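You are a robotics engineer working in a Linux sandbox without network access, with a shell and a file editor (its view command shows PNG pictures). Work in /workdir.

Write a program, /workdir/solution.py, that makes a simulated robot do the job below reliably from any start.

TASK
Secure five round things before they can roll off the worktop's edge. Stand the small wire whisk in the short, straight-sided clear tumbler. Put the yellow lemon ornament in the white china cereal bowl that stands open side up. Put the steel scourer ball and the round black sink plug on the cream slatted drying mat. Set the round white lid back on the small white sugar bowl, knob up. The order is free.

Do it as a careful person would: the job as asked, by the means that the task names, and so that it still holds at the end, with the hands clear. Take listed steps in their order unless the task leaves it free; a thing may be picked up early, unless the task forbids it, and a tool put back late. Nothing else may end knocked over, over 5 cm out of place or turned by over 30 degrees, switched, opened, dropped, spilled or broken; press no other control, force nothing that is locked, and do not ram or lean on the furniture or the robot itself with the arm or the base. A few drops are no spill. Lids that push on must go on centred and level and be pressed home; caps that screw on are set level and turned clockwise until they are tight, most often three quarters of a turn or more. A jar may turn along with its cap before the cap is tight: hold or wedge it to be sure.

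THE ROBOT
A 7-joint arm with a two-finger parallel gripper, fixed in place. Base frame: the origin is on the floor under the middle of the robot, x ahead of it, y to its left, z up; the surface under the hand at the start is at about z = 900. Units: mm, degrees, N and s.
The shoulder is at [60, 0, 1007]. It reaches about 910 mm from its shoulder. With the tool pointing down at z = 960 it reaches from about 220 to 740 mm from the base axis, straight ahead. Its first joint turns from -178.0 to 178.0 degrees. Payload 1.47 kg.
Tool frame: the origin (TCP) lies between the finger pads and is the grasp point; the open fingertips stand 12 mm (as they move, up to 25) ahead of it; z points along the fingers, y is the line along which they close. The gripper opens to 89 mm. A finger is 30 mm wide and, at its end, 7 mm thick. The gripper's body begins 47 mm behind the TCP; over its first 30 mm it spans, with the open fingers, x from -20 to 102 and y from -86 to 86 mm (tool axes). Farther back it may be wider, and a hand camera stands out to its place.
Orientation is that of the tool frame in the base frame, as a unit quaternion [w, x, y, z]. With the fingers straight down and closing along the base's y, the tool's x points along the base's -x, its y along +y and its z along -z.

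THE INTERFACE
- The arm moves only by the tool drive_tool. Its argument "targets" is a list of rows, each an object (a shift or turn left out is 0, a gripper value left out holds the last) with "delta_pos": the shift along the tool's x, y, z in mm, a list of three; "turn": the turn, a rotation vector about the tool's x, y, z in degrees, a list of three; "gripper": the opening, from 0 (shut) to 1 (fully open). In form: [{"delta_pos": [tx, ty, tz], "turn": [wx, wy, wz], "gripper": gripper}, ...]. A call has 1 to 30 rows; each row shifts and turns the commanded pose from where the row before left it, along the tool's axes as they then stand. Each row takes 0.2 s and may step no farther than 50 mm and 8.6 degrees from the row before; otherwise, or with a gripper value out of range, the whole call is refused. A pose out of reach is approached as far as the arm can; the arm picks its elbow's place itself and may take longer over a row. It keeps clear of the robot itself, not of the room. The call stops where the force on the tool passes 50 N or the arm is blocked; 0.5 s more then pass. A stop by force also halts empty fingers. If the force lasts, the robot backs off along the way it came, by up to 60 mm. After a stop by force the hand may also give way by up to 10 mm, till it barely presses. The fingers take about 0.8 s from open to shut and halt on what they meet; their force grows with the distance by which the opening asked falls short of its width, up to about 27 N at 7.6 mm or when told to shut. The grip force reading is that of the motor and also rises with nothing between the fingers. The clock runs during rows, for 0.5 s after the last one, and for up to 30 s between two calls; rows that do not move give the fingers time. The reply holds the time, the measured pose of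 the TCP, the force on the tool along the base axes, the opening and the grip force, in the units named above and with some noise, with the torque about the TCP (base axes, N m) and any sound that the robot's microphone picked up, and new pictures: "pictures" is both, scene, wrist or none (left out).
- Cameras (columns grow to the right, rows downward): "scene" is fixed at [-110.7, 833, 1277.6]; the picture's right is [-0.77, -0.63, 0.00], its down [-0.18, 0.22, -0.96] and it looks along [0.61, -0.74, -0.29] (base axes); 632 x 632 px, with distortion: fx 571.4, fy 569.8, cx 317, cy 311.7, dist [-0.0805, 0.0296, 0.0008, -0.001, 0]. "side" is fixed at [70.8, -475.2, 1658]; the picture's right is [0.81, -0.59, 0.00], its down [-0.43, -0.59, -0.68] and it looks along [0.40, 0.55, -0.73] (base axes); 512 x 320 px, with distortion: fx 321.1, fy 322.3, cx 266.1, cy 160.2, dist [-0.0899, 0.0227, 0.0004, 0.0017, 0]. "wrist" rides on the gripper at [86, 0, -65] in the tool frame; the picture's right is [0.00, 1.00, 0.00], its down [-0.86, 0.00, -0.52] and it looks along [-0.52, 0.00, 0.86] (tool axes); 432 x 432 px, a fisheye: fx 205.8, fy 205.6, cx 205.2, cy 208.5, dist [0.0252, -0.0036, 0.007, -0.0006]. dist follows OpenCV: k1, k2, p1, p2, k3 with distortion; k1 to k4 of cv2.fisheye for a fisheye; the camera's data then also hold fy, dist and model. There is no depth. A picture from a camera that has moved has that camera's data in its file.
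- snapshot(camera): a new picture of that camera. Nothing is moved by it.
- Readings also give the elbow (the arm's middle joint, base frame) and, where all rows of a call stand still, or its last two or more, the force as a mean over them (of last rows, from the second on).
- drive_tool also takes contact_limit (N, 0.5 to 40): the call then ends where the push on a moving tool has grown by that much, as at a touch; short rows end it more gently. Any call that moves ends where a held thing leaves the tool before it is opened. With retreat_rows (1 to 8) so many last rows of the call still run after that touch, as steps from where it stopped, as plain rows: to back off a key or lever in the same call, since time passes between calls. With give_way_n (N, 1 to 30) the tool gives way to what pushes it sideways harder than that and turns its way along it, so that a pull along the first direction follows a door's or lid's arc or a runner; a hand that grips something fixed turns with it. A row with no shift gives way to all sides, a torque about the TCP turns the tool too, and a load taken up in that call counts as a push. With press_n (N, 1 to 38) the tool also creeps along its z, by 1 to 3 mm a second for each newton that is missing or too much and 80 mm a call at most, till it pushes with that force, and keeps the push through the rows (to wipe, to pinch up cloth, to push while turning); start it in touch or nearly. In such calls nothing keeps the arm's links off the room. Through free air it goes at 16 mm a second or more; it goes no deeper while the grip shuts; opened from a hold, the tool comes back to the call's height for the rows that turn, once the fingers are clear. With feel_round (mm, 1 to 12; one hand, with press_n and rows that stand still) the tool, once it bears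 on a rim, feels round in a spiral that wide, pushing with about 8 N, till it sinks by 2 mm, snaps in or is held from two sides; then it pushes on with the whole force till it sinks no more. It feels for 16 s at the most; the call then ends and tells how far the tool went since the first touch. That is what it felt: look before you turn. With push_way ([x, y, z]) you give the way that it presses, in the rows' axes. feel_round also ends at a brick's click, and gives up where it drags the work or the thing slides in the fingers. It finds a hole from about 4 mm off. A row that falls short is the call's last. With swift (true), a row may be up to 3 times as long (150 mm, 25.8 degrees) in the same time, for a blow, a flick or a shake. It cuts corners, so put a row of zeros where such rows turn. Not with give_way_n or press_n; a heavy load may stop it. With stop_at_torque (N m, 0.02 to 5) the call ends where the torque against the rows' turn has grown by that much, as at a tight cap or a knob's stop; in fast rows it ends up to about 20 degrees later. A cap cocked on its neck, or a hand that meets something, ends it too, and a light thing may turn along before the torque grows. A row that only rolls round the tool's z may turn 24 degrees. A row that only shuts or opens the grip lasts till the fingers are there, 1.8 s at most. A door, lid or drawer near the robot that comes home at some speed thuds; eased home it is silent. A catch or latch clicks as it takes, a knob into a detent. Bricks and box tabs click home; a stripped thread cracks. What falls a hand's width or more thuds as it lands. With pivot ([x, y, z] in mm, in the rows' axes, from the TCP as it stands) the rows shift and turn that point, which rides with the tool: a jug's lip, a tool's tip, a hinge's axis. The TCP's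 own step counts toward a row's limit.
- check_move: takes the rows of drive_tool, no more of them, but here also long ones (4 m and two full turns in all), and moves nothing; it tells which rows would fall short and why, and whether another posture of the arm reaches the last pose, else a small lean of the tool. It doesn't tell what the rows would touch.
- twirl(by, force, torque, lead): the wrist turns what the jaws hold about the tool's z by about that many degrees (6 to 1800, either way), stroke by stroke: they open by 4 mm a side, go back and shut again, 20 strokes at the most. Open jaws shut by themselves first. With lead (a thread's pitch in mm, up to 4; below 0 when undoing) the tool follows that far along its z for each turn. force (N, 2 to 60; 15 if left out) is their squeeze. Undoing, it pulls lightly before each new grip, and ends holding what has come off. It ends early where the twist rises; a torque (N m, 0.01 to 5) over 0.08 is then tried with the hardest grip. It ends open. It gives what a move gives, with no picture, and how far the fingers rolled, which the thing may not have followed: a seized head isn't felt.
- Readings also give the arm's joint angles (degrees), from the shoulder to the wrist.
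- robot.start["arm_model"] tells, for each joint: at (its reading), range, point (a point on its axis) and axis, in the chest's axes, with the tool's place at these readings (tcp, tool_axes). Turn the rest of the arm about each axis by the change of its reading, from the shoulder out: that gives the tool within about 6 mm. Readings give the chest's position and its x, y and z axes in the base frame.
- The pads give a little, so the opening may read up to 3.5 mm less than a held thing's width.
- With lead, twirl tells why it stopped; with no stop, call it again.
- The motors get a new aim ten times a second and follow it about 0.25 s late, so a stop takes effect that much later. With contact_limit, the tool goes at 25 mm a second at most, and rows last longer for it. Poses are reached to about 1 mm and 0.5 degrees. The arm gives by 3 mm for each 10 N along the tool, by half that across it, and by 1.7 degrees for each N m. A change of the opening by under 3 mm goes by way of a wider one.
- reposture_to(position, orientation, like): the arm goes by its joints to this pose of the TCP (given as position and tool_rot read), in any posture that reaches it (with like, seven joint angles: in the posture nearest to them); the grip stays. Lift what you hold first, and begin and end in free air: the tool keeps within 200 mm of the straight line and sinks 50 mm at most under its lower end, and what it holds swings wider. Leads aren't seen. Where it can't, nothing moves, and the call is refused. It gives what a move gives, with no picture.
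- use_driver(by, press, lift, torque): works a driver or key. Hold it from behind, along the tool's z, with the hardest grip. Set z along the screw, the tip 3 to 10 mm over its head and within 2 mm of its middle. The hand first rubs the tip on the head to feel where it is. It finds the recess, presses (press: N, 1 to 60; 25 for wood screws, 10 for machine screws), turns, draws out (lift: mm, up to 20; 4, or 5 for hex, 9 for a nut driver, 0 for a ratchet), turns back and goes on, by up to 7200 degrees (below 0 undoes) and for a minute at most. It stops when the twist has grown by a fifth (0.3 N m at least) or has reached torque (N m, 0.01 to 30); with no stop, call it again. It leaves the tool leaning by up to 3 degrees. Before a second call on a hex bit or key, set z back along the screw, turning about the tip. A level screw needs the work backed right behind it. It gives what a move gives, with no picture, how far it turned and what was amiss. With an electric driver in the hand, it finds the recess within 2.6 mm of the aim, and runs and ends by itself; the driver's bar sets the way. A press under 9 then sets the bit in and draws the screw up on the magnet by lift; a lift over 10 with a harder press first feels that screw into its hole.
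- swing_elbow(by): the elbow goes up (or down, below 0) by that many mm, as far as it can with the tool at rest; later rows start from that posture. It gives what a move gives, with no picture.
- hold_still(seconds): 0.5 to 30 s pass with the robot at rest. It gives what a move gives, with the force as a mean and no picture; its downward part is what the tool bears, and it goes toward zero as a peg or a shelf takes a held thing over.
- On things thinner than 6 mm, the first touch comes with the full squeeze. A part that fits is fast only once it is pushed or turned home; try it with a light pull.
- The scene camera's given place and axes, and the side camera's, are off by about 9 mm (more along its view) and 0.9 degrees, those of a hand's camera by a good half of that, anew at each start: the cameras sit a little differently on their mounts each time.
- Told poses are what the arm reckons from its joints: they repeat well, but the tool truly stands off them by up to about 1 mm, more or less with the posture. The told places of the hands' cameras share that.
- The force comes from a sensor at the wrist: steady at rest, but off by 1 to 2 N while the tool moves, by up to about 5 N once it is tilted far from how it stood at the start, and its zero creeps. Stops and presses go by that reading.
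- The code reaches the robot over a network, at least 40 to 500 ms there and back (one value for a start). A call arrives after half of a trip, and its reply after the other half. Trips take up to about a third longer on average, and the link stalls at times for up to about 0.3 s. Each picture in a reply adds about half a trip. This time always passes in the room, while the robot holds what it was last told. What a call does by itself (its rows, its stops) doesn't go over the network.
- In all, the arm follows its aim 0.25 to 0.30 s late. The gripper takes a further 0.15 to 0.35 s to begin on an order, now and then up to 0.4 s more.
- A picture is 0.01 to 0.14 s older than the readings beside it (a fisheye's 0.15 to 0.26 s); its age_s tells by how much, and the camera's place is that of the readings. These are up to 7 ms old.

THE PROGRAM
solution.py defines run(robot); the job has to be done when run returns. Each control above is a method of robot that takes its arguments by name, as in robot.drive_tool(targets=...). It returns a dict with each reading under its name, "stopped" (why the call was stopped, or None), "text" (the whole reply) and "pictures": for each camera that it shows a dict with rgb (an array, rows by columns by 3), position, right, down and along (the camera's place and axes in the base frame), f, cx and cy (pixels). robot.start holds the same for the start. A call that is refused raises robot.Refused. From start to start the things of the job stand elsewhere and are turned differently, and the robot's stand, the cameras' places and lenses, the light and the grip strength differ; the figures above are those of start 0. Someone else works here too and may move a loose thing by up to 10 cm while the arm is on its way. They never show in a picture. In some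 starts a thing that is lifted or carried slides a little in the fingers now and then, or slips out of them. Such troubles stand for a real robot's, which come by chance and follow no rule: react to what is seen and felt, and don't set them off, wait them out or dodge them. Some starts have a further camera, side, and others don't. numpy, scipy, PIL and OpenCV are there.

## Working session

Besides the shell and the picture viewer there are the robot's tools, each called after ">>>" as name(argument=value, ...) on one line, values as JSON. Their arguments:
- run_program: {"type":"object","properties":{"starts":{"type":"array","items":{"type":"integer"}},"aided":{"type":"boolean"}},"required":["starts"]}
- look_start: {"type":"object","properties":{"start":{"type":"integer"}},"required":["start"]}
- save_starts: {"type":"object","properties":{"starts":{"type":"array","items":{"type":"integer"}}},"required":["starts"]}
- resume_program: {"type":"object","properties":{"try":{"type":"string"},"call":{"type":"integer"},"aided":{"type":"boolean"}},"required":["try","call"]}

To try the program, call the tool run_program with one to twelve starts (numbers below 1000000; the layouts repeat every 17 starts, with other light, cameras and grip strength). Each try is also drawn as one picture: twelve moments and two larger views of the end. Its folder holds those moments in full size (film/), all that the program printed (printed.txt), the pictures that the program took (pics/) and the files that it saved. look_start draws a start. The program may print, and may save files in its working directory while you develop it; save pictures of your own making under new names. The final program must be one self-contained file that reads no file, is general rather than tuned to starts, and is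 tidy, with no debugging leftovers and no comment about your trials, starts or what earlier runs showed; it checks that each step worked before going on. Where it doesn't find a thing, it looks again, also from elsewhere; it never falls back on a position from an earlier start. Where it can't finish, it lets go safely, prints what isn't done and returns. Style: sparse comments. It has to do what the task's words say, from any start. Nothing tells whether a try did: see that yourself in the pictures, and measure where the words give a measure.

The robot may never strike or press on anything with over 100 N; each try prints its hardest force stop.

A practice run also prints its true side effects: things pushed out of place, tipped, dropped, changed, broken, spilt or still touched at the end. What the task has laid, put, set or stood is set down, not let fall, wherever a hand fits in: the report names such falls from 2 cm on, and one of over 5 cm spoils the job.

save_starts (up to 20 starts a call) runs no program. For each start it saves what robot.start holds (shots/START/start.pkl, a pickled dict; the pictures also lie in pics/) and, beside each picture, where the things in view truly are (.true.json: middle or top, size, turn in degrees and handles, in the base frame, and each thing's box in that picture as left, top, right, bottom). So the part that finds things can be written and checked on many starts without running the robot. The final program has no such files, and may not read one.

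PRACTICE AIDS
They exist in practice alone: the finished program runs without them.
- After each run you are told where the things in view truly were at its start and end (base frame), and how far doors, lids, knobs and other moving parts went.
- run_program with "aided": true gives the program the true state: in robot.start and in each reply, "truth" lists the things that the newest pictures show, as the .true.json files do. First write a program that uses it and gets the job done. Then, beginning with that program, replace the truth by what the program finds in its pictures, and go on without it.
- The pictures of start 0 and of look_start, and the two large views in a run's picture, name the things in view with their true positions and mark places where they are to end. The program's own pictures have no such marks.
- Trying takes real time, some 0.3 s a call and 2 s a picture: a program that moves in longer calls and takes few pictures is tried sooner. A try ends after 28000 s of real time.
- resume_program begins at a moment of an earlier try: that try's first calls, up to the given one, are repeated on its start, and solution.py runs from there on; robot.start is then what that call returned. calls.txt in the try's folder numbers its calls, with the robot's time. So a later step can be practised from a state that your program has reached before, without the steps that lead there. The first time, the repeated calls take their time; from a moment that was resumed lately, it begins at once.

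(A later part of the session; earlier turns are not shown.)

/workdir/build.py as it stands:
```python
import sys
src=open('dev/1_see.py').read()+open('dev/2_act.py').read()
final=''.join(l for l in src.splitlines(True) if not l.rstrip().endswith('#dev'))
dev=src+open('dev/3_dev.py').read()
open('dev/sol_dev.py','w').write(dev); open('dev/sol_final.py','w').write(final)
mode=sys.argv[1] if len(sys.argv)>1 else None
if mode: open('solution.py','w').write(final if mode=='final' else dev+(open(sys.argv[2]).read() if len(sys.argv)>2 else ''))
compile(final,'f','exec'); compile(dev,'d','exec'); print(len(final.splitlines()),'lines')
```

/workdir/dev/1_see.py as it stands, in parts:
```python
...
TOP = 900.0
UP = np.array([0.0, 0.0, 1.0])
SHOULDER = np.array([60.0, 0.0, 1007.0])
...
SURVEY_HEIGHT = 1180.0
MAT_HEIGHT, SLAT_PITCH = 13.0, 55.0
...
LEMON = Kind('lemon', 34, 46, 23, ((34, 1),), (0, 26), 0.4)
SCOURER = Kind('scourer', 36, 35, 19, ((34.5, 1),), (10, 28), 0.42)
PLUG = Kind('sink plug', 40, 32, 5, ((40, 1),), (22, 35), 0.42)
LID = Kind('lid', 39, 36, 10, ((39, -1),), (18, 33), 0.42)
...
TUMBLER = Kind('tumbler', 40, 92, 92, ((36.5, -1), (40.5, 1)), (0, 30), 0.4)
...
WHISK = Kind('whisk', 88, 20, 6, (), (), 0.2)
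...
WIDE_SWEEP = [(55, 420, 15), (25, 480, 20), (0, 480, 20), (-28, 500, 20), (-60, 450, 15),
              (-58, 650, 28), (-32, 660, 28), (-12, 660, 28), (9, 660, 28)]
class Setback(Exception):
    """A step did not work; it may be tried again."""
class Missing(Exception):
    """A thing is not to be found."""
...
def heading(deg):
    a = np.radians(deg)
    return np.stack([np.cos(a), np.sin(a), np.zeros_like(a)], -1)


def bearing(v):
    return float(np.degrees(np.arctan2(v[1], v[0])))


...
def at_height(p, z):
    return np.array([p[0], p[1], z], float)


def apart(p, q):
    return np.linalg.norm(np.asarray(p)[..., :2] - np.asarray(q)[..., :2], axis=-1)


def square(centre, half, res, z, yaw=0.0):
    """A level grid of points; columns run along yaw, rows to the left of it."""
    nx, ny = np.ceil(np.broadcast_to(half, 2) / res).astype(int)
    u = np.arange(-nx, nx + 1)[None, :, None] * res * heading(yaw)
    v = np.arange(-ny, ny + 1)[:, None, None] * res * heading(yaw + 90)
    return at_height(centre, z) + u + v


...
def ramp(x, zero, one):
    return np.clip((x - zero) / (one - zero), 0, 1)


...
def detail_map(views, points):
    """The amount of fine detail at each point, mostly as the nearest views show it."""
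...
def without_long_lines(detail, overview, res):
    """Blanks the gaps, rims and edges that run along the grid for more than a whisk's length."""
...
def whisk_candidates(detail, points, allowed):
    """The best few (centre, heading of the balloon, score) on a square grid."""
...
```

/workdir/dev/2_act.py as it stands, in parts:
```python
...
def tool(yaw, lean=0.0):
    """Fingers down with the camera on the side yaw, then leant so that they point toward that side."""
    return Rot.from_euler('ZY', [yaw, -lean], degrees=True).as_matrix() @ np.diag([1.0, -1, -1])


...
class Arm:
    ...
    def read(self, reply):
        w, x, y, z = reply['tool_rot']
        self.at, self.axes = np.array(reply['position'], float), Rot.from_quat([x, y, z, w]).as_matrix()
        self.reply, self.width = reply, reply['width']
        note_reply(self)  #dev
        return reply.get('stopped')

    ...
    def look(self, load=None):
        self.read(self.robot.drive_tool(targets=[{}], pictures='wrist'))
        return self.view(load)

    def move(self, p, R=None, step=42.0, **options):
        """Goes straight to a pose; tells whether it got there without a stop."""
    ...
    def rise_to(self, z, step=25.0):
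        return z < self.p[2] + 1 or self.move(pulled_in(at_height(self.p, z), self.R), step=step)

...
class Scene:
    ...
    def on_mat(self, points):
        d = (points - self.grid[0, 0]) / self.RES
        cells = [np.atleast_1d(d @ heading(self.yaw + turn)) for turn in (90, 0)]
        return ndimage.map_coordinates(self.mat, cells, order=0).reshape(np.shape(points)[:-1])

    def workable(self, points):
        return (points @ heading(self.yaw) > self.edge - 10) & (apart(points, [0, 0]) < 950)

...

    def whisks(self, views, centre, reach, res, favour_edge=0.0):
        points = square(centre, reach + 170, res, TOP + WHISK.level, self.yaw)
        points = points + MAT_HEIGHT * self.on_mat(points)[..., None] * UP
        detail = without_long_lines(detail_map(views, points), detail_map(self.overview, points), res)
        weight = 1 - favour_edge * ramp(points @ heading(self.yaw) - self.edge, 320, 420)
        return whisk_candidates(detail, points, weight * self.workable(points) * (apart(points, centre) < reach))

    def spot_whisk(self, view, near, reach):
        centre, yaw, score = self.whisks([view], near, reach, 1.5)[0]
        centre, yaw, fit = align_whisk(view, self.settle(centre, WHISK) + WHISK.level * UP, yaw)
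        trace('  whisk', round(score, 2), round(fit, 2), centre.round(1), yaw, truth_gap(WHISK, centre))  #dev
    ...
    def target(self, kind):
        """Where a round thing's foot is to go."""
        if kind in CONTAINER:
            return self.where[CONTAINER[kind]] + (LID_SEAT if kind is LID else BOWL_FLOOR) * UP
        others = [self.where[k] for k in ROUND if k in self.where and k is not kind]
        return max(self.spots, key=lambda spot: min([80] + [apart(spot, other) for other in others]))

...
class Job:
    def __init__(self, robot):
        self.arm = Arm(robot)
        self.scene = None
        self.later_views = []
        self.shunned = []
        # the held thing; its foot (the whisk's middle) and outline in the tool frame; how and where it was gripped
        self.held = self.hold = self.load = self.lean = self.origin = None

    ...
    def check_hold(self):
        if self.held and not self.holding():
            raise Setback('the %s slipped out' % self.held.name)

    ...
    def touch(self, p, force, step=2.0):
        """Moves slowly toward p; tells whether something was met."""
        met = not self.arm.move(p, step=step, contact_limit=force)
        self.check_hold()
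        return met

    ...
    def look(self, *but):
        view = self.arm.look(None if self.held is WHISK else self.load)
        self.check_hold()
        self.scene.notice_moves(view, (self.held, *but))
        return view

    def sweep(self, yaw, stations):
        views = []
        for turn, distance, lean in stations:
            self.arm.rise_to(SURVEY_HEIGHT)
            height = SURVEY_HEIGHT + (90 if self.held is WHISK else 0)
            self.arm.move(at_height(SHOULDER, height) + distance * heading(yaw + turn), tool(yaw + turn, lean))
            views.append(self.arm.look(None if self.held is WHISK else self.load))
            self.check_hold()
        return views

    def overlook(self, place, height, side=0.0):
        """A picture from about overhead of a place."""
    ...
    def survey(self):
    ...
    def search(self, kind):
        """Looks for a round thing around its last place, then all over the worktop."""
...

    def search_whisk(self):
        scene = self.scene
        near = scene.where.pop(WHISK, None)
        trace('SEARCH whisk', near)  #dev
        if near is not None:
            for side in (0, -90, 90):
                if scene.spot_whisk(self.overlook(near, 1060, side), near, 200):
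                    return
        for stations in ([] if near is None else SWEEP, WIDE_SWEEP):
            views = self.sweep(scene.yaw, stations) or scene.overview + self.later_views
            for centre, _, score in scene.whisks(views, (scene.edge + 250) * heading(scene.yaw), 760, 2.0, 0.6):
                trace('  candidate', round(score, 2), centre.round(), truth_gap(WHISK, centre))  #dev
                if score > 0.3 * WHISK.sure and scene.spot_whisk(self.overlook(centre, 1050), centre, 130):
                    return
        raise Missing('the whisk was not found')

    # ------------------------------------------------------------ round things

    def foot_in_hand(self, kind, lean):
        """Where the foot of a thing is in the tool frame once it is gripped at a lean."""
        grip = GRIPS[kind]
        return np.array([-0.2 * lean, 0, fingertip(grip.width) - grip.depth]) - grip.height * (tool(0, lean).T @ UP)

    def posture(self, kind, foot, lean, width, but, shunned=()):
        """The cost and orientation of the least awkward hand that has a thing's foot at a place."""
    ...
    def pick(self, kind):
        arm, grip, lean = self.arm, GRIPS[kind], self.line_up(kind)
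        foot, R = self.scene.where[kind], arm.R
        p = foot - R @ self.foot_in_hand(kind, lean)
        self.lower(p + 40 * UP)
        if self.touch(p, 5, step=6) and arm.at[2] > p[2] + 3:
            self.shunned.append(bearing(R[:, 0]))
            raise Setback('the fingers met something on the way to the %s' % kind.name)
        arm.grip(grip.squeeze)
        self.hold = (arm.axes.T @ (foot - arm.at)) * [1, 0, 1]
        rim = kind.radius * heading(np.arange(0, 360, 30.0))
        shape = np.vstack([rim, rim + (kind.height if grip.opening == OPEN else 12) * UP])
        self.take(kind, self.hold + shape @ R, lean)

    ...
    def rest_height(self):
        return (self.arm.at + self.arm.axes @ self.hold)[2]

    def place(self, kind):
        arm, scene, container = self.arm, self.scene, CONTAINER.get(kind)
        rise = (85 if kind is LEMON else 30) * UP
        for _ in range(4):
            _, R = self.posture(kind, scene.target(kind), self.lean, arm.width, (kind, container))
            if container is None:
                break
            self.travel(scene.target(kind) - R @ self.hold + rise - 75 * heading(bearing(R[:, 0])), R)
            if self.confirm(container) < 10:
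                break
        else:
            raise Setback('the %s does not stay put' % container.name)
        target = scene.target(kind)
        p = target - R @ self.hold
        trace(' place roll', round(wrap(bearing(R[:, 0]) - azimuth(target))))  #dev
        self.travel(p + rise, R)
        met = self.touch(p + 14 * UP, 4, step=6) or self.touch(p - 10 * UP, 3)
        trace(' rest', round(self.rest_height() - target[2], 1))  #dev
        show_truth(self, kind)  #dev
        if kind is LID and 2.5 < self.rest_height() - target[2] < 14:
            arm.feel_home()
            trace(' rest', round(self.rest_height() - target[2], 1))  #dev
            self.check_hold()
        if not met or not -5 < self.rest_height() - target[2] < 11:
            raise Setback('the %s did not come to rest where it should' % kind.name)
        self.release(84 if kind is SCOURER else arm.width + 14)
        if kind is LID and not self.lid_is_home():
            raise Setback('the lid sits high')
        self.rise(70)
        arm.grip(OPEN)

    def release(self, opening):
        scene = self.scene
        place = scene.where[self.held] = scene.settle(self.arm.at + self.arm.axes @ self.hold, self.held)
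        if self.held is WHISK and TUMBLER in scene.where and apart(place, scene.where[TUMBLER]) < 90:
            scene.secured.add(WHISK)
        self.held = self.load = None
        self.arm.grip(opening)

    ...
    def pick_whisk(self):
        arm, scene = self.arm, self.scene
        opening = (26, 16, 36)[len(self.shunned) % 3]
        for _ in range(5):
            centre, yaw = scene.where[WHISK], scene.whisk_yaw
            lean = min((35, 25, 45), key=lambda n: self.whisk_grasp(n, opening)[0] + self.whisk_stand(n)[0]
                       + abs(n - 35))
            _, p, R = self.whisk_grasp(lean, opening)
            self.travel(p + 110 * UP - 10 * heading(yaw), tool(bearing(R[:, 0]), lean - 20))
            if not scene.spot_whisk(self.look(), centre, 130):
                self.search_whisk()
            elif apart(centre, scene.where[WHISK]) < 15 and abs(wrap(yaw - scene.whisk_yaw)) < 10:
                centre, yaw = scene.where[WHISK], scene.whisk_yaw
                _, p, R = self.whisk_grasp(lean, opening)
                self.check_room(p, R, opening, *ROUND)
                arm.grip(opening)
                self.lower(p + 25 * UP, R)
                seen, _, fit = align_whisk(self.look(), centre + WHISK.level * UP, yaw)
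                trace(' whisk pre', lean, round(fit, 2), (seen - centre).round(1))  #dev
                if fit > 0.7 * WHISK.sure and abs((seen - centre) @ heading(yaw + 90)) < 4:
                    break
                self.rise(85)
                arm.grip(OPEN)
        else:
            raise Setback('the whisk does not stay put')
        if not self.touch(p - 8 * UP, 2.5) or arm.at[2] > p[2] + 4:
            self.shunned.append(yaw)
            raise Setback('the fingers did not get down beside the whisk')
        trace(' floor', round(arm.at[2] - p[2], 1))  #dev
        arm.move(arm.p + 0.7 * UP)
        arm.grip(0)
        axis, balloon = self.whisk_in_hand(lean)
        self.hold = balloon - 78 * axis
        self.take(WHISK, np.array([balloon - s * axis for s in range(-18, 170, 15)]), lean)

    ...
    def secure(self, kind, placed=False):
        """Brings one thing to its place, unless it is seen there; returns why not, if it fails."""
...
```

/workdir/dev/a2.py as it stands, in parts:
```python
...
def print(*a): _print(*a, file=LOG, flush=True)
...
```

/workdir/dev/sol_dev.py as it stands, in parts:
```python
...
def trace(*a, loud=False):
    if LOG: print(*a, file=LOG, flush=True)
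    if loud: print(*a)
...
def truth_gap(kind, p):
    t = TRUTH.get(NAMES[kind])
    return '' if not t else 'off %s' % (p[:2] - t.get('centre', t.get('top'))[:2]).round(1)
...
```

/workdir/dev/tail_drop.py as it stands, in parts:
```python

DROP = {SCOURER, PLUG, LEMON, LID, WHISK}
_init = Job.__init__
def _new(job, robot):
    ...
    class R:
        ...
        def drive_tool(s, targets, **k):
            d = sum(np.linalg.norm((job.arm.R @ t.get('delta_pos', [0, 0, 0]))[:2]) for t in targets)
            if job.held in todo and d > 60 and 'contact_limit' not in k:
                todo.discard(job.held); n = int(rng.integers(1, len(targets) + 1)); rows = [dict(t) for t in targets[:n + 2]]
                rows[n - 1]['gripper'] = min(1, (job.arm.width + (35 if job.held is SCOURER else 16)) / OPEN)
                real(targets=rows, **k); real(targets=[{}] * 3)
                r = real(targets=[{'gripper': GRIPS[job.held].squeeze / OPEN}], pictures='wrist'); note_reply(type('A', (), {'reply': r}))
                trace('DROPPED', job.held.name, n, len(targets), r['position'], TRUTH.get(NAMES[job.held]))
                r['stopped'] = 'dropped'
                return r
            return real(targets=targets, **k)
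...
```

```bash
cd /workdir && for s in 40 41 44 45; do echo == $s; grep -n "DROPPED" runs/012_start$s/log.txt | cut -c1-260; done; grep -n "^  whisk\|SEARCH\|candidate" runs/012_start41/log.txt | cut -c1-150 | head -50
```

```text
== 40
55:DROPPED scourer 4 11 [471.5, 136.7, 994.2] {'name': 'steel scourer', 'centre': [462.0, 113.0, 918.0], 'corners': [[499.0, 125.0, 929.0], [460.0, 150.0, 923.0], [426.0, 99.0, 928.0], [464.0, 77.0, 923.0]], 'top_z': 935.0}
117:DROPPED sink plug 13 17 [456.2, 256.7, 1010.6] {'name': 'sink plug', 'centre': [449.0, 200.0, 926.0], 'size': [81.0, 81.0, 32.0], 'yaw': -164.0, 'tilt': 5, 'foot_top_z': [905.0, 947.0]}
291:DROPPED lemon 2 7 [598.8, -34.1, 1027.0] {'name': 'lemon ornament', 'centre': [636.0, -130.0, 923.0], 'size': [69.0, 69.0, 46.0], 'yaw': -110.0, 'tilt': 156, 'foot_top_z': [883.0, 964.0]}
350:DROPPED lid 4 8 [440.9, -187.0, 1034.8] {'name': 'sugar bowl lid', 'centre': [445.0, -237.0, 918.0], 'size': [78.0, 78.0, 36.0], 'yaw': 51.0, 'tilt': 0, 'foot_top_z': [900.0, 936.0], 'handles': [[445.0, -237.0, 932.0]]}
== 41
55:DROPPED scourer 8 15 [484.0, 180.5, 991.4] {'name': 'steel scourer', 'centre': [457.0, 175.0, 923.0], 'corners': [[490.0, 160.0, 921.0], [473.0, 208.0, 932.0], [419.0, 184.0, 933.0], [429.0, 149.0, 918.0]], 'top_z': 944.0}
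162:DROPPED sink plug 14 16 [464.6, 321.9, 1001.3] {'name': 'sink plug', 'centre': [453.0, 264.0, 928.0], 'size': [81.0, 81.0, 32.0], 'yaw': -116.0, 'tilt': 1, 'foot_top_z': [912.0, 945.0]}
217:DROPPED lemon 6 8 [622.9, -85.6, 1035.1] {'name': 'lemon ornament', 'centre': [532.0, -19.0, 923.0], 'size': [69.0, 69.0, 46.0], 'yaw': 176.0, 'tilt': 156, 'foot_top_z': [887.0, 960.0]}
303:DROPPED lid 1 6 [408.3, -261.3, 1055.4] {'name': 'sugar bowl lid', 'centre': [378.0, -297.0, 918.0], 'size': [78.0, 78.0, 36.0], 'yaw': -53.0, 'tilt': 0, 'foot_top_z': [900.0, 936.0], 'handles': [[378.0, -297.0, 932.0]]}
389:DROPPED whisk 6 12 [477.0, 14.9, 1147.9] {'name': 'mini whisk', 'centre': [349.0, 141.0, 906.0], 'size': [19.0, 176.0, 19.0], 'yaw': 176.0, 'tilt': 90, 'foot_top_z': [892.0, 920.0]}
== 44
69:DROPPED scourer 8 14 [165.1, 513.2, 973.7] {'name': 'steel scourer', 'centre': [194.0, 505.0, 924.0], 'corners': [[213.0, 540.0, 933.0], [171.0, 534.0, 934.0], [171.0, 474.0, 937.0], [217.0, 477.0, 926.0]], 'top_z': 944.0}
135:DROPPED sink plug 6 20 [384.9, 305.3, 1053.4] {'name': 'sink plug', 'centre': [412.0, 257.0, 916.0], 'size': [81.0, 81.0, 32.0], 'yaw': 116.0, 'tilt': 0, 'foot_top_z': [900.0, 932.0]}
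191:DROPPED lemon 3 11 [455.3, 497.8, 1036.4] {'name': 'lemon ornament', 'centre': [422.0, 631.0, 923.0], 'size': [69.0, 69.0, 46.0], 'yaw': 135.0, 'tilt': 156, 'foot_top_z': [883.0, 964.0]}
252:DROPPED lid 3 6 [454.5, 266.0, 1034.8] {'name': 'sugar bowl lid', 'centre': [480.0, 232.0, 918.0], 'size': [78.0, 78.0, 36.0], 'yaw': 49.0, 'tilt': 0, 'foot_top_z': [900.0, 936.0], 'handles': [[480.0, 232.0, 932.0]]}
415:DROPPED whisk 6 15 [263.1, 484.5, 1148.1] {'name': 'mini whisk', 'centre': [112.0, 417.0, 907.0], 'size': [19.0, 176.0, 19.0], 'yaw': 71.0, 'tilt': 135, 'foot_top_z': [889.0, 924.0]}
== 45
55:DROPPED scourer 12 15 [261.6, 565.3, 973.4] {'name': 'steel scourer', 'centre': [271.0, 559.0, 931.0], 'corners': [[306.0, 568.0, 937.0], [251.0, 592.0, 942.0], [235.0, 549.0, 936.0], [291.0, 526.0, 941.0]], 'top_z': 948.0}
108:DROPPED sink plug 15 15 [163.3, 558.7, 999.9] {'name': 'sink plug', 'centre': [160.0, 560.0, 928.0], 'size': [81.0, 81.0, 32.0], 'yaw': -166.0, 'tilt': 1, 'foot_top_z': [912.0, 945.0]}
159:DROPPED lemon 2 8 [440.2, 303.0, 1025.7] {'name': 'lemon ornament', 'centre': [373.0, 293.0, 923.0], 'size': [69.0, 69.0, 46.0], 'yaw': -154.0, 'tilt': 0, 'foot_top_z': [900.0, 946.0]}
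218:DROPPED lid 5 6 [531.9, 153.7, 1034.7] {'name': 'sugar bowl lid', 'centre': [548.0, 135.0, 939.0], 'size': [78.0, 78.0, 36.0], 'yaw': 133.0, 'tilt': 60, 'foot_top_z': [890.0, 988.0], 'handles': [[538.0, 128.0, 946.0]]}
313:DROPPED whisk 20 23 [479.0, 521.0, 1188.5] {'name': 'mini whisk', 'centre': [498.0, 498.0, 983.0], 'size': [19.0, 176.0, 19.0], 'yaw': 11.0, 'tilt': 70, 'foot_top_z': [905.0, 1060.0]}
354:SEARCH whisk None
355:  candidate 0.2 [484. 208. 906.] off [-7.  2.]
359:  whisk 0.33 0.38 [488.  206.4 906. ] 349.0 off [-3.   0.4]
363:  whisk 0.31 0.37 [487.5 207.1 906. ] 349.0 off [-3.5  1.1]
376:  whisk 0.29 0.37 [487.9 207.3 906. ] 349.0 off [-3.1  1.3]
399:  whisk 0.12 0.11 [591.5 -25.6 906. ] 348.0 off [ 242.5 -166.6]
400:SEARCH whisk [493.6   12.15 900.  ]
404:  whisk 0.16 0.22 [694.7  -9.8 906. ] 273.0 off [ 345.7 -150.8]
409:  whisk 0.07 0.1 [642.7 -69.2 914. ] 305.0 off [ 293.7 -210.2]
410:SEARCH whisk [694.75  -9.76 900.  ]
414:  whisk 0.14 0.24 [778.  194.5 906. ] 245.0 off [429.   53.5]
418:  whisk 0.12 0.23 [861.6 124.6 906. ] 3.0 off [512.6 -16.4]
419:SEARCH whisk [778.01 194.46 900.  ]
423:  whisk 0.28 0.31 [810.1 261.4 906. ] 268.0 off [461.1 120.4]
427:  whisk 0.18 0.19 [841.9 252.7 906. ] 247.0 off [492.9 111.7]
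428:SEARCH whisk [810.14 261.43 900.  ]
432:  whisk 0.29 0.28 [808.7 305.9 906. ] 269.0 off [459.7 164.9]
436:  whisk 0.16 0.22 [843.8 249.5 906. ] 243.0 off [494.8 108.5]
444:  whisk 0.09 0.13 [896.8 229.  906. ] 197.0 off [547.8  88. ]
445:SEARCH whisk [843.83 249.47 900.  ]
450:  whisk 0.21 0.3 [796.5 352.5 906. ] 272.0 off [447.5 211.5]
455:  whisk 0.17 0.27 [672.8 391.6 906. ] 82.0 off [323.8 250.6]
459:  whisk 0.16 0.24 [772.7 330.  906. ] 355.0 off [423.7 189. ]
460:SEARCH whisk [672.78 391.58 900.  ]
464:  whisk 0.16 0.28 [734.9 311.5 906. ] 356.0 off [385.9 170.5]
468:  whisk 0.22 0.25 [832.6 274.4 906. ] 256.0 off [483.6 133.4]
472:  whisk 0.2 0.22 [844.3 250.2 906. ] 244.0 off [495.3 109.2]
475:  whisk 0.11 0.14 [904.8 238.5 906. ] 198.0 off [555.8  97.5]
476:SEARCH whisk [844.3  250.19 900.  ]
481:  whisk 0.22 0.29 [796.8 352.  906. ] 272.0 off [447.8 211. ]
489:  whisk 0.14 0.19 [833.1 223.5 906. ] 241.0 off [484.1  82.5]
490:SEARCH whisk [796.77 352.   900.  ]
495:  whisk 0.17 0.2 [658.2 380.2 906. ] 2.0 off [309.2 239.2]
498:  whisk 0.22 0.27 [800.4 275.1 906. ] 272.0 off [451.4 134.1]
503:  whisk 0.19 0.2 [842.  252.7 906. ] 247.0 off [493.  111.7]
506:  whisk 0.11 0.14 [868.  223.5 906. ] 217.0 off [519.   82.5]
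507:SEARCH whisk [842.02 252.74 900.  ]
512:  whisk 0.2 0.3 [797.8 351.4 906. ] 272.0 off [448.8 210.4]
517:  whisk 0.13 0.2 [903.5 338.8 906. ] 240.0 off [554.5 197.8]
518:SEARCH whisk [797.8  351.36 900.  ]
523:  whisk 0.2 0.2 [656.7 380.6 906. ] 2.0 off [307.7 239.6]
526:  whisk 0.23 0.27 [800.9 276.1 906. ] 273.0 off [451.9 135.1]
531:  whisk 0.19 0.21 [842.2 252.5 906. ] 247.0 off [493.2 111.5]
539:  whisk 0.09 0.15 [868.6 223.5 906. ] 217.0 off [519.6  82.5]
540:SEARCH whisk [842.16 252.48 900.  ]
545:  whisk 0.19 0.29 [798.1 334.5 906. ] 272.0 off [449.1 193.5]
550:  whisk 0.13 0.2 [846.4 248.7 906. ] 242.0 off [497.4 107.7]
551:SEARCH whisk [798.1  334.48 900.  ]
556:  whisk 0.3 0.3 [812.  259.4 906. ] 267.0 off [463.  118.4]
561:  whisk 0.17 0.19 [851.8 277.4 906. ] 246.0 off [502.8 136.4]
```

```bash
cd /workdir && cat > t40.py <<'E'
import re,glob,numpy as np
out=[]
for d in sorted(glob.glob('runs/01[0-2]*')+glob.glob('runs/009*')):
    last=None
    for l in open(d+'/log.txt'):
        if l.startswith('  whisk '):
            m=re.match(r'  whisk \S+ \S+ \[(.*?)\] (\S+) off \[(.*?)\]',l)
            if m: last=(float(m[2]),np.array(m[3].split(),float))
        if l.startswith(' whisk pre') and last:
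            dd=np.array(re.search(r'\[(.*?)\]',l)[1].split(),float)[:2]; a=np.radians(last[0]); n=np.array([-np.sin(a),np.cos(a)])
            out.append((last[1]@n,(last[1]+dd)@n))
out=np.array(out); out=out[abs(out[:,0])<20]; print(len(out),out.mean(0),out.std(0),abs(out).max(0))
E
python t40.py; grep -n -B12 -A3 "SETBACK.*slipped" runs/011_start*/log.txt runs/010*/log.txt runs/009*/log.txt | grep -E "SETBACK| go | grip" | sed -E 's/ err.* w / w /; s/ J .*\]//' | cut -c1-170 | head -60
```

```text
28 [0.33105682 0.18900887] [0.68521164 0.62986256] [1.78384784 1.83655859]
runs/011_start29/log.txt-152- grip 50 50.0 0.1 
runs/011_start29/log.txt-153- go 221.1 [ 471.1   87.9 1002.7] w 49.6 0.1 
runs/011_start29/log.txt-156- go 223.7 [471.2  88.  987.7] w 49.6 0.0 
runs/011_start29/log.txt-157- go 226.1 [471.2  88.  947.7] w 49.6 0.0 
runs/011_start29/log.txt-158- grip 0 19.6 27.9 
runs/011_start29/log.txt-159- go 229.3 [471.2  88.  972.6] w 19.6 27.6 
runs/011_start29/log.txt-161- go 230.7 [ 471.2   87.9 1035.6] w 0.0 22.5 
runs/011_start29/log.txt:162:SETBACK the lid slipped out
runs/011_start29/log.txt-163- grip 50 50.0 0.0 
runs/011_start29/log.txt-164- go 236.3 [ 471.    88.  1125.7] w 50.0 0.0 
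runs/011_start29/log.txt-165- grip 89 88.7 0.1 
runs/009_start18/log.txt-135- grip 50 49.6 0.0 
runs/009_start18/log.txt-136- go 152.1 [ 472.6  135.8 1002.5] w 49.6 0.1 
runs/009_start18/log.txt-139- go 153.9 [472.4 135.7 987.5] w 49.6 0.0 
runs/009_start18/log.txt-140- go 156.2 [472.4 135.7 947.5] w 49.6 0.0 
runs/009_start18/log.txt-141- grip 0 19.2 27.4 
runs/009_start18/log.txt-142- go 159.9 [472.4 135.6 972.4] w 19.2 28.6 
runs/009_start18/log.txt-144- go 161.1 [ 472.5  135.7 1035.5] w 19.2 28.3 
runs/009_start18/log.txt-145- go 162.9 [ 596.4   33.9 1035.5] w 0.0 20.3 
runs/009_start18/log.txt:146:SETBACK the lid slipped out
runs/009_start18/log.txt-147- grip 50 50.0 0.0 
runs/009_start18/log.txt-148- go 168.3 [ 596.7   34.  1125.6] w 50.0 0.0 
runs/009_start18/log.txt-149- grip 89 88.7 0.0 
runs/009_start21/log.txt-227- grip 50 49.6 0.0 
runs/009_start21/log.txt-228- go 310.7 [ 734.2   61.8 1002.7] w 49.6 0.2 
runs/009_start21/log.txt-231- go 312.8 [734.2  61.6 987.7] w 49.6 0.0 
runs/009_start21/log.txt-232- go 315.1 [734.2  61.6 947.7] w 49.6 0.1 
runs/009_start21/log.txt-233- grip 0 19.6 27.9 
runs/009_start21/log.txt-234- go 318.5 [734.2  61.9 972.5] w 19.6 27.6 
runs/009_start21/log.txt-236- go 319.9 [ 734.3   62.  1035. ] w 19.6 28.1 
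runs/009_start21/log.txt-237- go 322.9 [ 457.8  296.5 1035. ] w 0.0 21.5 stopped in row 11: the held thing left the tool; the commanded pose is now the measured one
runs/009_start21/log.txt:238:SETBACK the lid slipped out
runs/009_start21/log.txt-239- grip 50 50.4 0.1 
runs/009_start21/log.txt-240- go 328.5 [ 475.6  281.  1124.9] w 50.4 0.1 
runs/009_start21/log.txt-241- grip 89 88.4 0.0 
runs/009_start22/log.txt-40- go 51.7 [ 489.9  -26.8 1180. ] w 88.8 0.0 
runs/009_start22/log.txt-41- go 53.6 [ 489.9  -26.8 1048.9] w 88.8 0.0 
runs/009_start22/log.txt-44- grip 89 88.8 0.1 
runs/009_start22/log.txt-45- go 57.0 [489.6 -24.9 983.9] w 88.8 0.1 
runs/009_start22/log.txt-48- go 58.9 [489.6 -24.9 968.9] w 88.8 0.1 
runs/009_start22/log.txt-49- go 61.2 [489.6 -24.9 928.9] w 88.8 0.0 
runs/009_start22/log.txt-50- grip 40 43.5 10.2 
runs/009_start22/log.txt-51- go 64.6 [489.7 -24.8 953.8] w 58.8 2.0 
runs/009_start22/log.txt:52:SETBACK the scourer slipped out
runs/009_start22/log.txt-53- grip 89 88.8 0.0 
runs/009_start22/log.txt-54- go 69.7 [ 489.8  -24.8 1043.8] w 88.8 0.0 
runs/009_start22/log.txt-55- grip 89 88.8 0.1 
```

```bash
cd /workdir && cp -r dev dev_bak1 && python - <<'E'
import re
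p='dev/2_act.py'; s=open(p).read()
def rep(a,b):
    global s
    assert s.count(a)==1,(s.count(a),a); s=s.replace(a,b)
rep('''    def whisks(self, views, centre, reach, res, favour_edge=0.0):
        points = square(centre, reach + 170, res, TOP + WHISK.level, self.yaw)
        points = points + MAT_HEIGHT * self.on_mat(points)[..., None] * UP
        detail = without_long_lines(detail_map(views, points), detail_map(self.overview, points), res)
        weight = 1 - favour_edge * ramp(points @ heading(self.yaw) - self.edge, 320, 420)
        return whisk_candidates(detail, points, weight * self.workable(points) * (apart(points, centre) < reach))

    def spot_whisk(self, view, near, reach):
        centre, yaw, score = self.whisks([view], near, reach, 1.5)[0]
''','''    def whisk_detail(self, views, centre, reach, res, only_new=False):
        """A grid around a place and the fine detail on it, less the long lines or less all the overview showed."""
        points = square(centre, reach + 170, res, TOP + WHISK.level, self.yaw)
        points = points + MAT_HEIGHT * self.on_mat(points)[..., None] * UP
        now, before = detail_map(views, points), detail_map(self.overview, points)
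        return np.maximum(now - before, 0) if only_new else without_long_lines(now, before, res), points

    def whisk_places(self, views, only_new=False):
        """The likeliest places of the whisk on the whole worktop."""
        centre = (self.edge + 250) * heading(self.yaw)
        detail, points = self.whisk_detail(views, centre, 760, self.RES, only_new)
        weight = 1 - 0.6 * ramp(points @ heading(self.yaw) - self.edge, 320, 420)
        found = whisk_candidates(detail, points, weight * self.workable(points) * (apart(points, centre) < 760))
        trace('  candidates', only_new, [(round(score, 2), place[:2].round(), truth_gap(WHISK, place)) for place, _, score in found])  #dev
        return [place for place, _, score in found if score > 0.25 * WHISK.sure]

    def spot_whisk(self, view, near):
        detail, points = self.whisk_detail([view], near, 130, 1.5)
        weight = np.select([apart(points, near) < 30, apart(points, near) < 130], [1.0, 0.75])
        centre, yaw, score = whisk_candidates(detail, points, weight * self.workable(points))[0]
''')
rep('''    def sweep(self, yaw, stations):
        views = []
        for turn, distance, lean in stations:
            self.arm.rise_to(SURVEY_HEIGHT)
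            height = SURVEY_HEIGHT + (90 if self.held is WHISK else 0)
            self.arm.move(at_height(SHOULDER, height) + distance * heading(yaw + turn), tool(yaw + turn, lean))
            views.append(self.arm.look(None if self.held is WHISK else self.load))
            self.check_hold()
        return views
''','''    def look_from(self, p, R):
        self.arm.rise_to(SURVEY_HEIGHT)
        self.arm.move(p + (90 if self.held is WHISK else 0) * UP, R)
        view = self.arm.look(None if self.held is WHISK else self.load)
        self.check_hold()
        return view

    def sweep(self, yaw, stations):
        return [self.look_from(at_height(SHOULDER, SURVEY_HEIGHT) + distance * heading(yaw + turn),
                               tool(yaw + turn, lean)) for turn, distance, lean in stations]
''')
a=s.index('    def search_whisk(self):'); b=s.index('    # ------------------------------------------------------------ round things')
s=s[:a]+'''    def whisk_leads(self, moved):
        """Places to look for the whisk: what looked like it, what is new since the overview, then all again."""
        scene = self.scene
        known = [] if moved else scene.whisk_places(scene.overview + self.later_views)
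        yield from known[:2]
        again = [self.look_from(view.tcp, view.tool_axes) for view in scene.overview]
        yield from scene.whisk_places(again, only_new=True)[:3]
        yield from known
        yield from scene.whisk_places(again + self.sweep(scene.yaw, WIDE_SWEEP))

    def search_whisk(self):
        self.scene.where.pop(WHISK, None)
        trace('SEARCH whisk')  #dev
        for place in self.leads:
            if any(self.scene.spot_whisk(self.overlook(place, 1050, side), place) for side in (0, 70)):
                return
        raise Missing('the whisk was not found')

'''+s[b:]
rep('''        self.shunned = []
        # the held''','''        self.leads = self.whisk_leads(moved=False)
        self.shunned = []
        # the held''')
rep('''            if not scene.spot_whisk(self.look(), centre, 130):
                self.search_whisk()
''','''            if not scene.spot_whisk(self.look(), centre):
                if not scene.spot_whisk(self.overlook(centre, 1080), centre):
                    self.search_whisk()
''')
rep('''        else:
            raise Setback('the whisk does not stay put')
''','''        else:
            del scene.where[WHISK]
            raise Setback('the whisk is not to be seen clearly')
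''')
rep("opening = (26, 16, 36)[len(self.shunned) % 3]","opening = (26, 12, 16)[len(self.shunned) % 3]")
rep('''        if self.held is WHISK and TUMBLER in scene.where and apart(place, scene.where[TUMBLER]) < 90:
            scene.secured.add(WHISK)
''','''        if self.held is WHISK:
            del scene.where[WHISK]
            self.leads = self.whisk_leads(moved=True)
            if TUMBLER in scene.where and apart(place, scene.where[TUMBLER]) < 90:
                scene.secured.add(WHISK)
''')
rep('''        if self.touch(p, 5, step=6) and arm.at[2] > p[2] + 3:
            self.shunned.append(bearing(R[:, 0]))
            raise Setback('the fingers met something on the way to the %s' % kind.name)
''','''        if self.touch(p, 5, step=6):
            if arm.at[2] > p[2] + (12 if self.shunned else 3):
                self.shunned.append(bearing(R[:, 0]))
                raise Setback('the fingers met something on the way to the %s' % kind.name)
            arm.move(arm.p + 1.5 * UP)
''')
rep("rise - 75 * heading","rise - 90 * heading")
rep("self.touch(p - 10 * UP, 3)","self.touch(p - (10 if kind is LID else 20) * UP, 3)")
rep("if not met or not -5 < self.rest_height() - target[2] < 11:","if not met or self.rest_height() - target[2] > 11:")
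open(p,'w').write(s)
E
grep -n "kind not in scene.where\|placed" dev/2_act.py
```

```text
711:    def secure(self, kind, placed=False):
718:                if not placed or kind not in scene.where:
720:                    placed = True
721:                placed = self.is_secured(kind)
722:                if placed:
748:                undone[kind] = self.secure(kind, placed=True)
```

```bash
cd /workdir && python - <<'E'
p='dev/2_act.py'; s=open(p).read()
def rep(a,b):
    global s
    assert s.count(a)==1,(s.count(a),a); s=s.replace(a,b)
rep('''    def whisk_leads(self, moved):
        """Places to look for the whisk: what looked like it, what is new since the overview, then all again."""
        scene = self.scene
        known = [] if moved else scene.whisk_places(scene.overview + self.later_views)
''','''    def whisk_leads(self, let_go=None):
        """Places to look for the whisk: where it should be, what is new since the overview, then anywhere."""
        scene = self.scene
        known = scene.whisk_places(scene.overview + self.later_views) if let_go is None else [let_go]
''')
rep("self.whisk_leads(moved=False)","self.whisk_leads()")
rep("self.whisk_leads(moved=True)","self.whisk_leads(place)")
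open(p,'w').write(s)
t=open('dev/tail_drop.py').read().replace("DROP = {SCOURER, PLUG, LEMON, LID, WHISK}","DROP = {WHISK}")
t+='''
def _only(job):
    job.survey()
    return {k: w for k, w in {WHISK: job.secure(WHISK)}.items() if w}
Job.run = _only
'''
t=t.replace("n = int(rng.integers(1, len(targets) + 1))","n = int(rng.integers(1, len(targets) * 3 // 4 + 1))")
open('dev/tail_whisk.py','w').write(t)
E
sed -i 's/s\/^  candidate (\[0-9.\]+).\*\/c \\1\/;/s\/np.float64|array\/\/g; s\/^  candidates\/c\/;/' st.sh; cat st.sh; python build.py dev dev/tail_whisk.py
```

```text
#!/bin/bash
for d in "$@"; do echo -n "${d#runs/}: "; grep -E "^(==|SETBACK|SEARCH|UNFOLD|RECHECK| rest| knob| leaning| floor| feel| whisk pre|  whisk|  candidate|  BYSTANDER|  SOUND| stand)|locate .*[0-9] off" $d/log.txt | grep -v "locate.*\]  off\|SEARCH whisk None" | sed -E 's/^  whisk ([0-9.]+ [0-9.]+).*/w \1/; s/np.float64|array//g; s/^  candidates/c/; s/^== (sink )?([a-z]+).*/=\2/; s/^ whisk pre ([0-9]+ [0-9.]+).*/pre \1/; s/^ feel (....).*/feel \1/; s/^ rest/r/; s/^ +//' | cut -c1-70 | head -${N:-40} | tr '\n' '|'; echo; done
1237 lines
```

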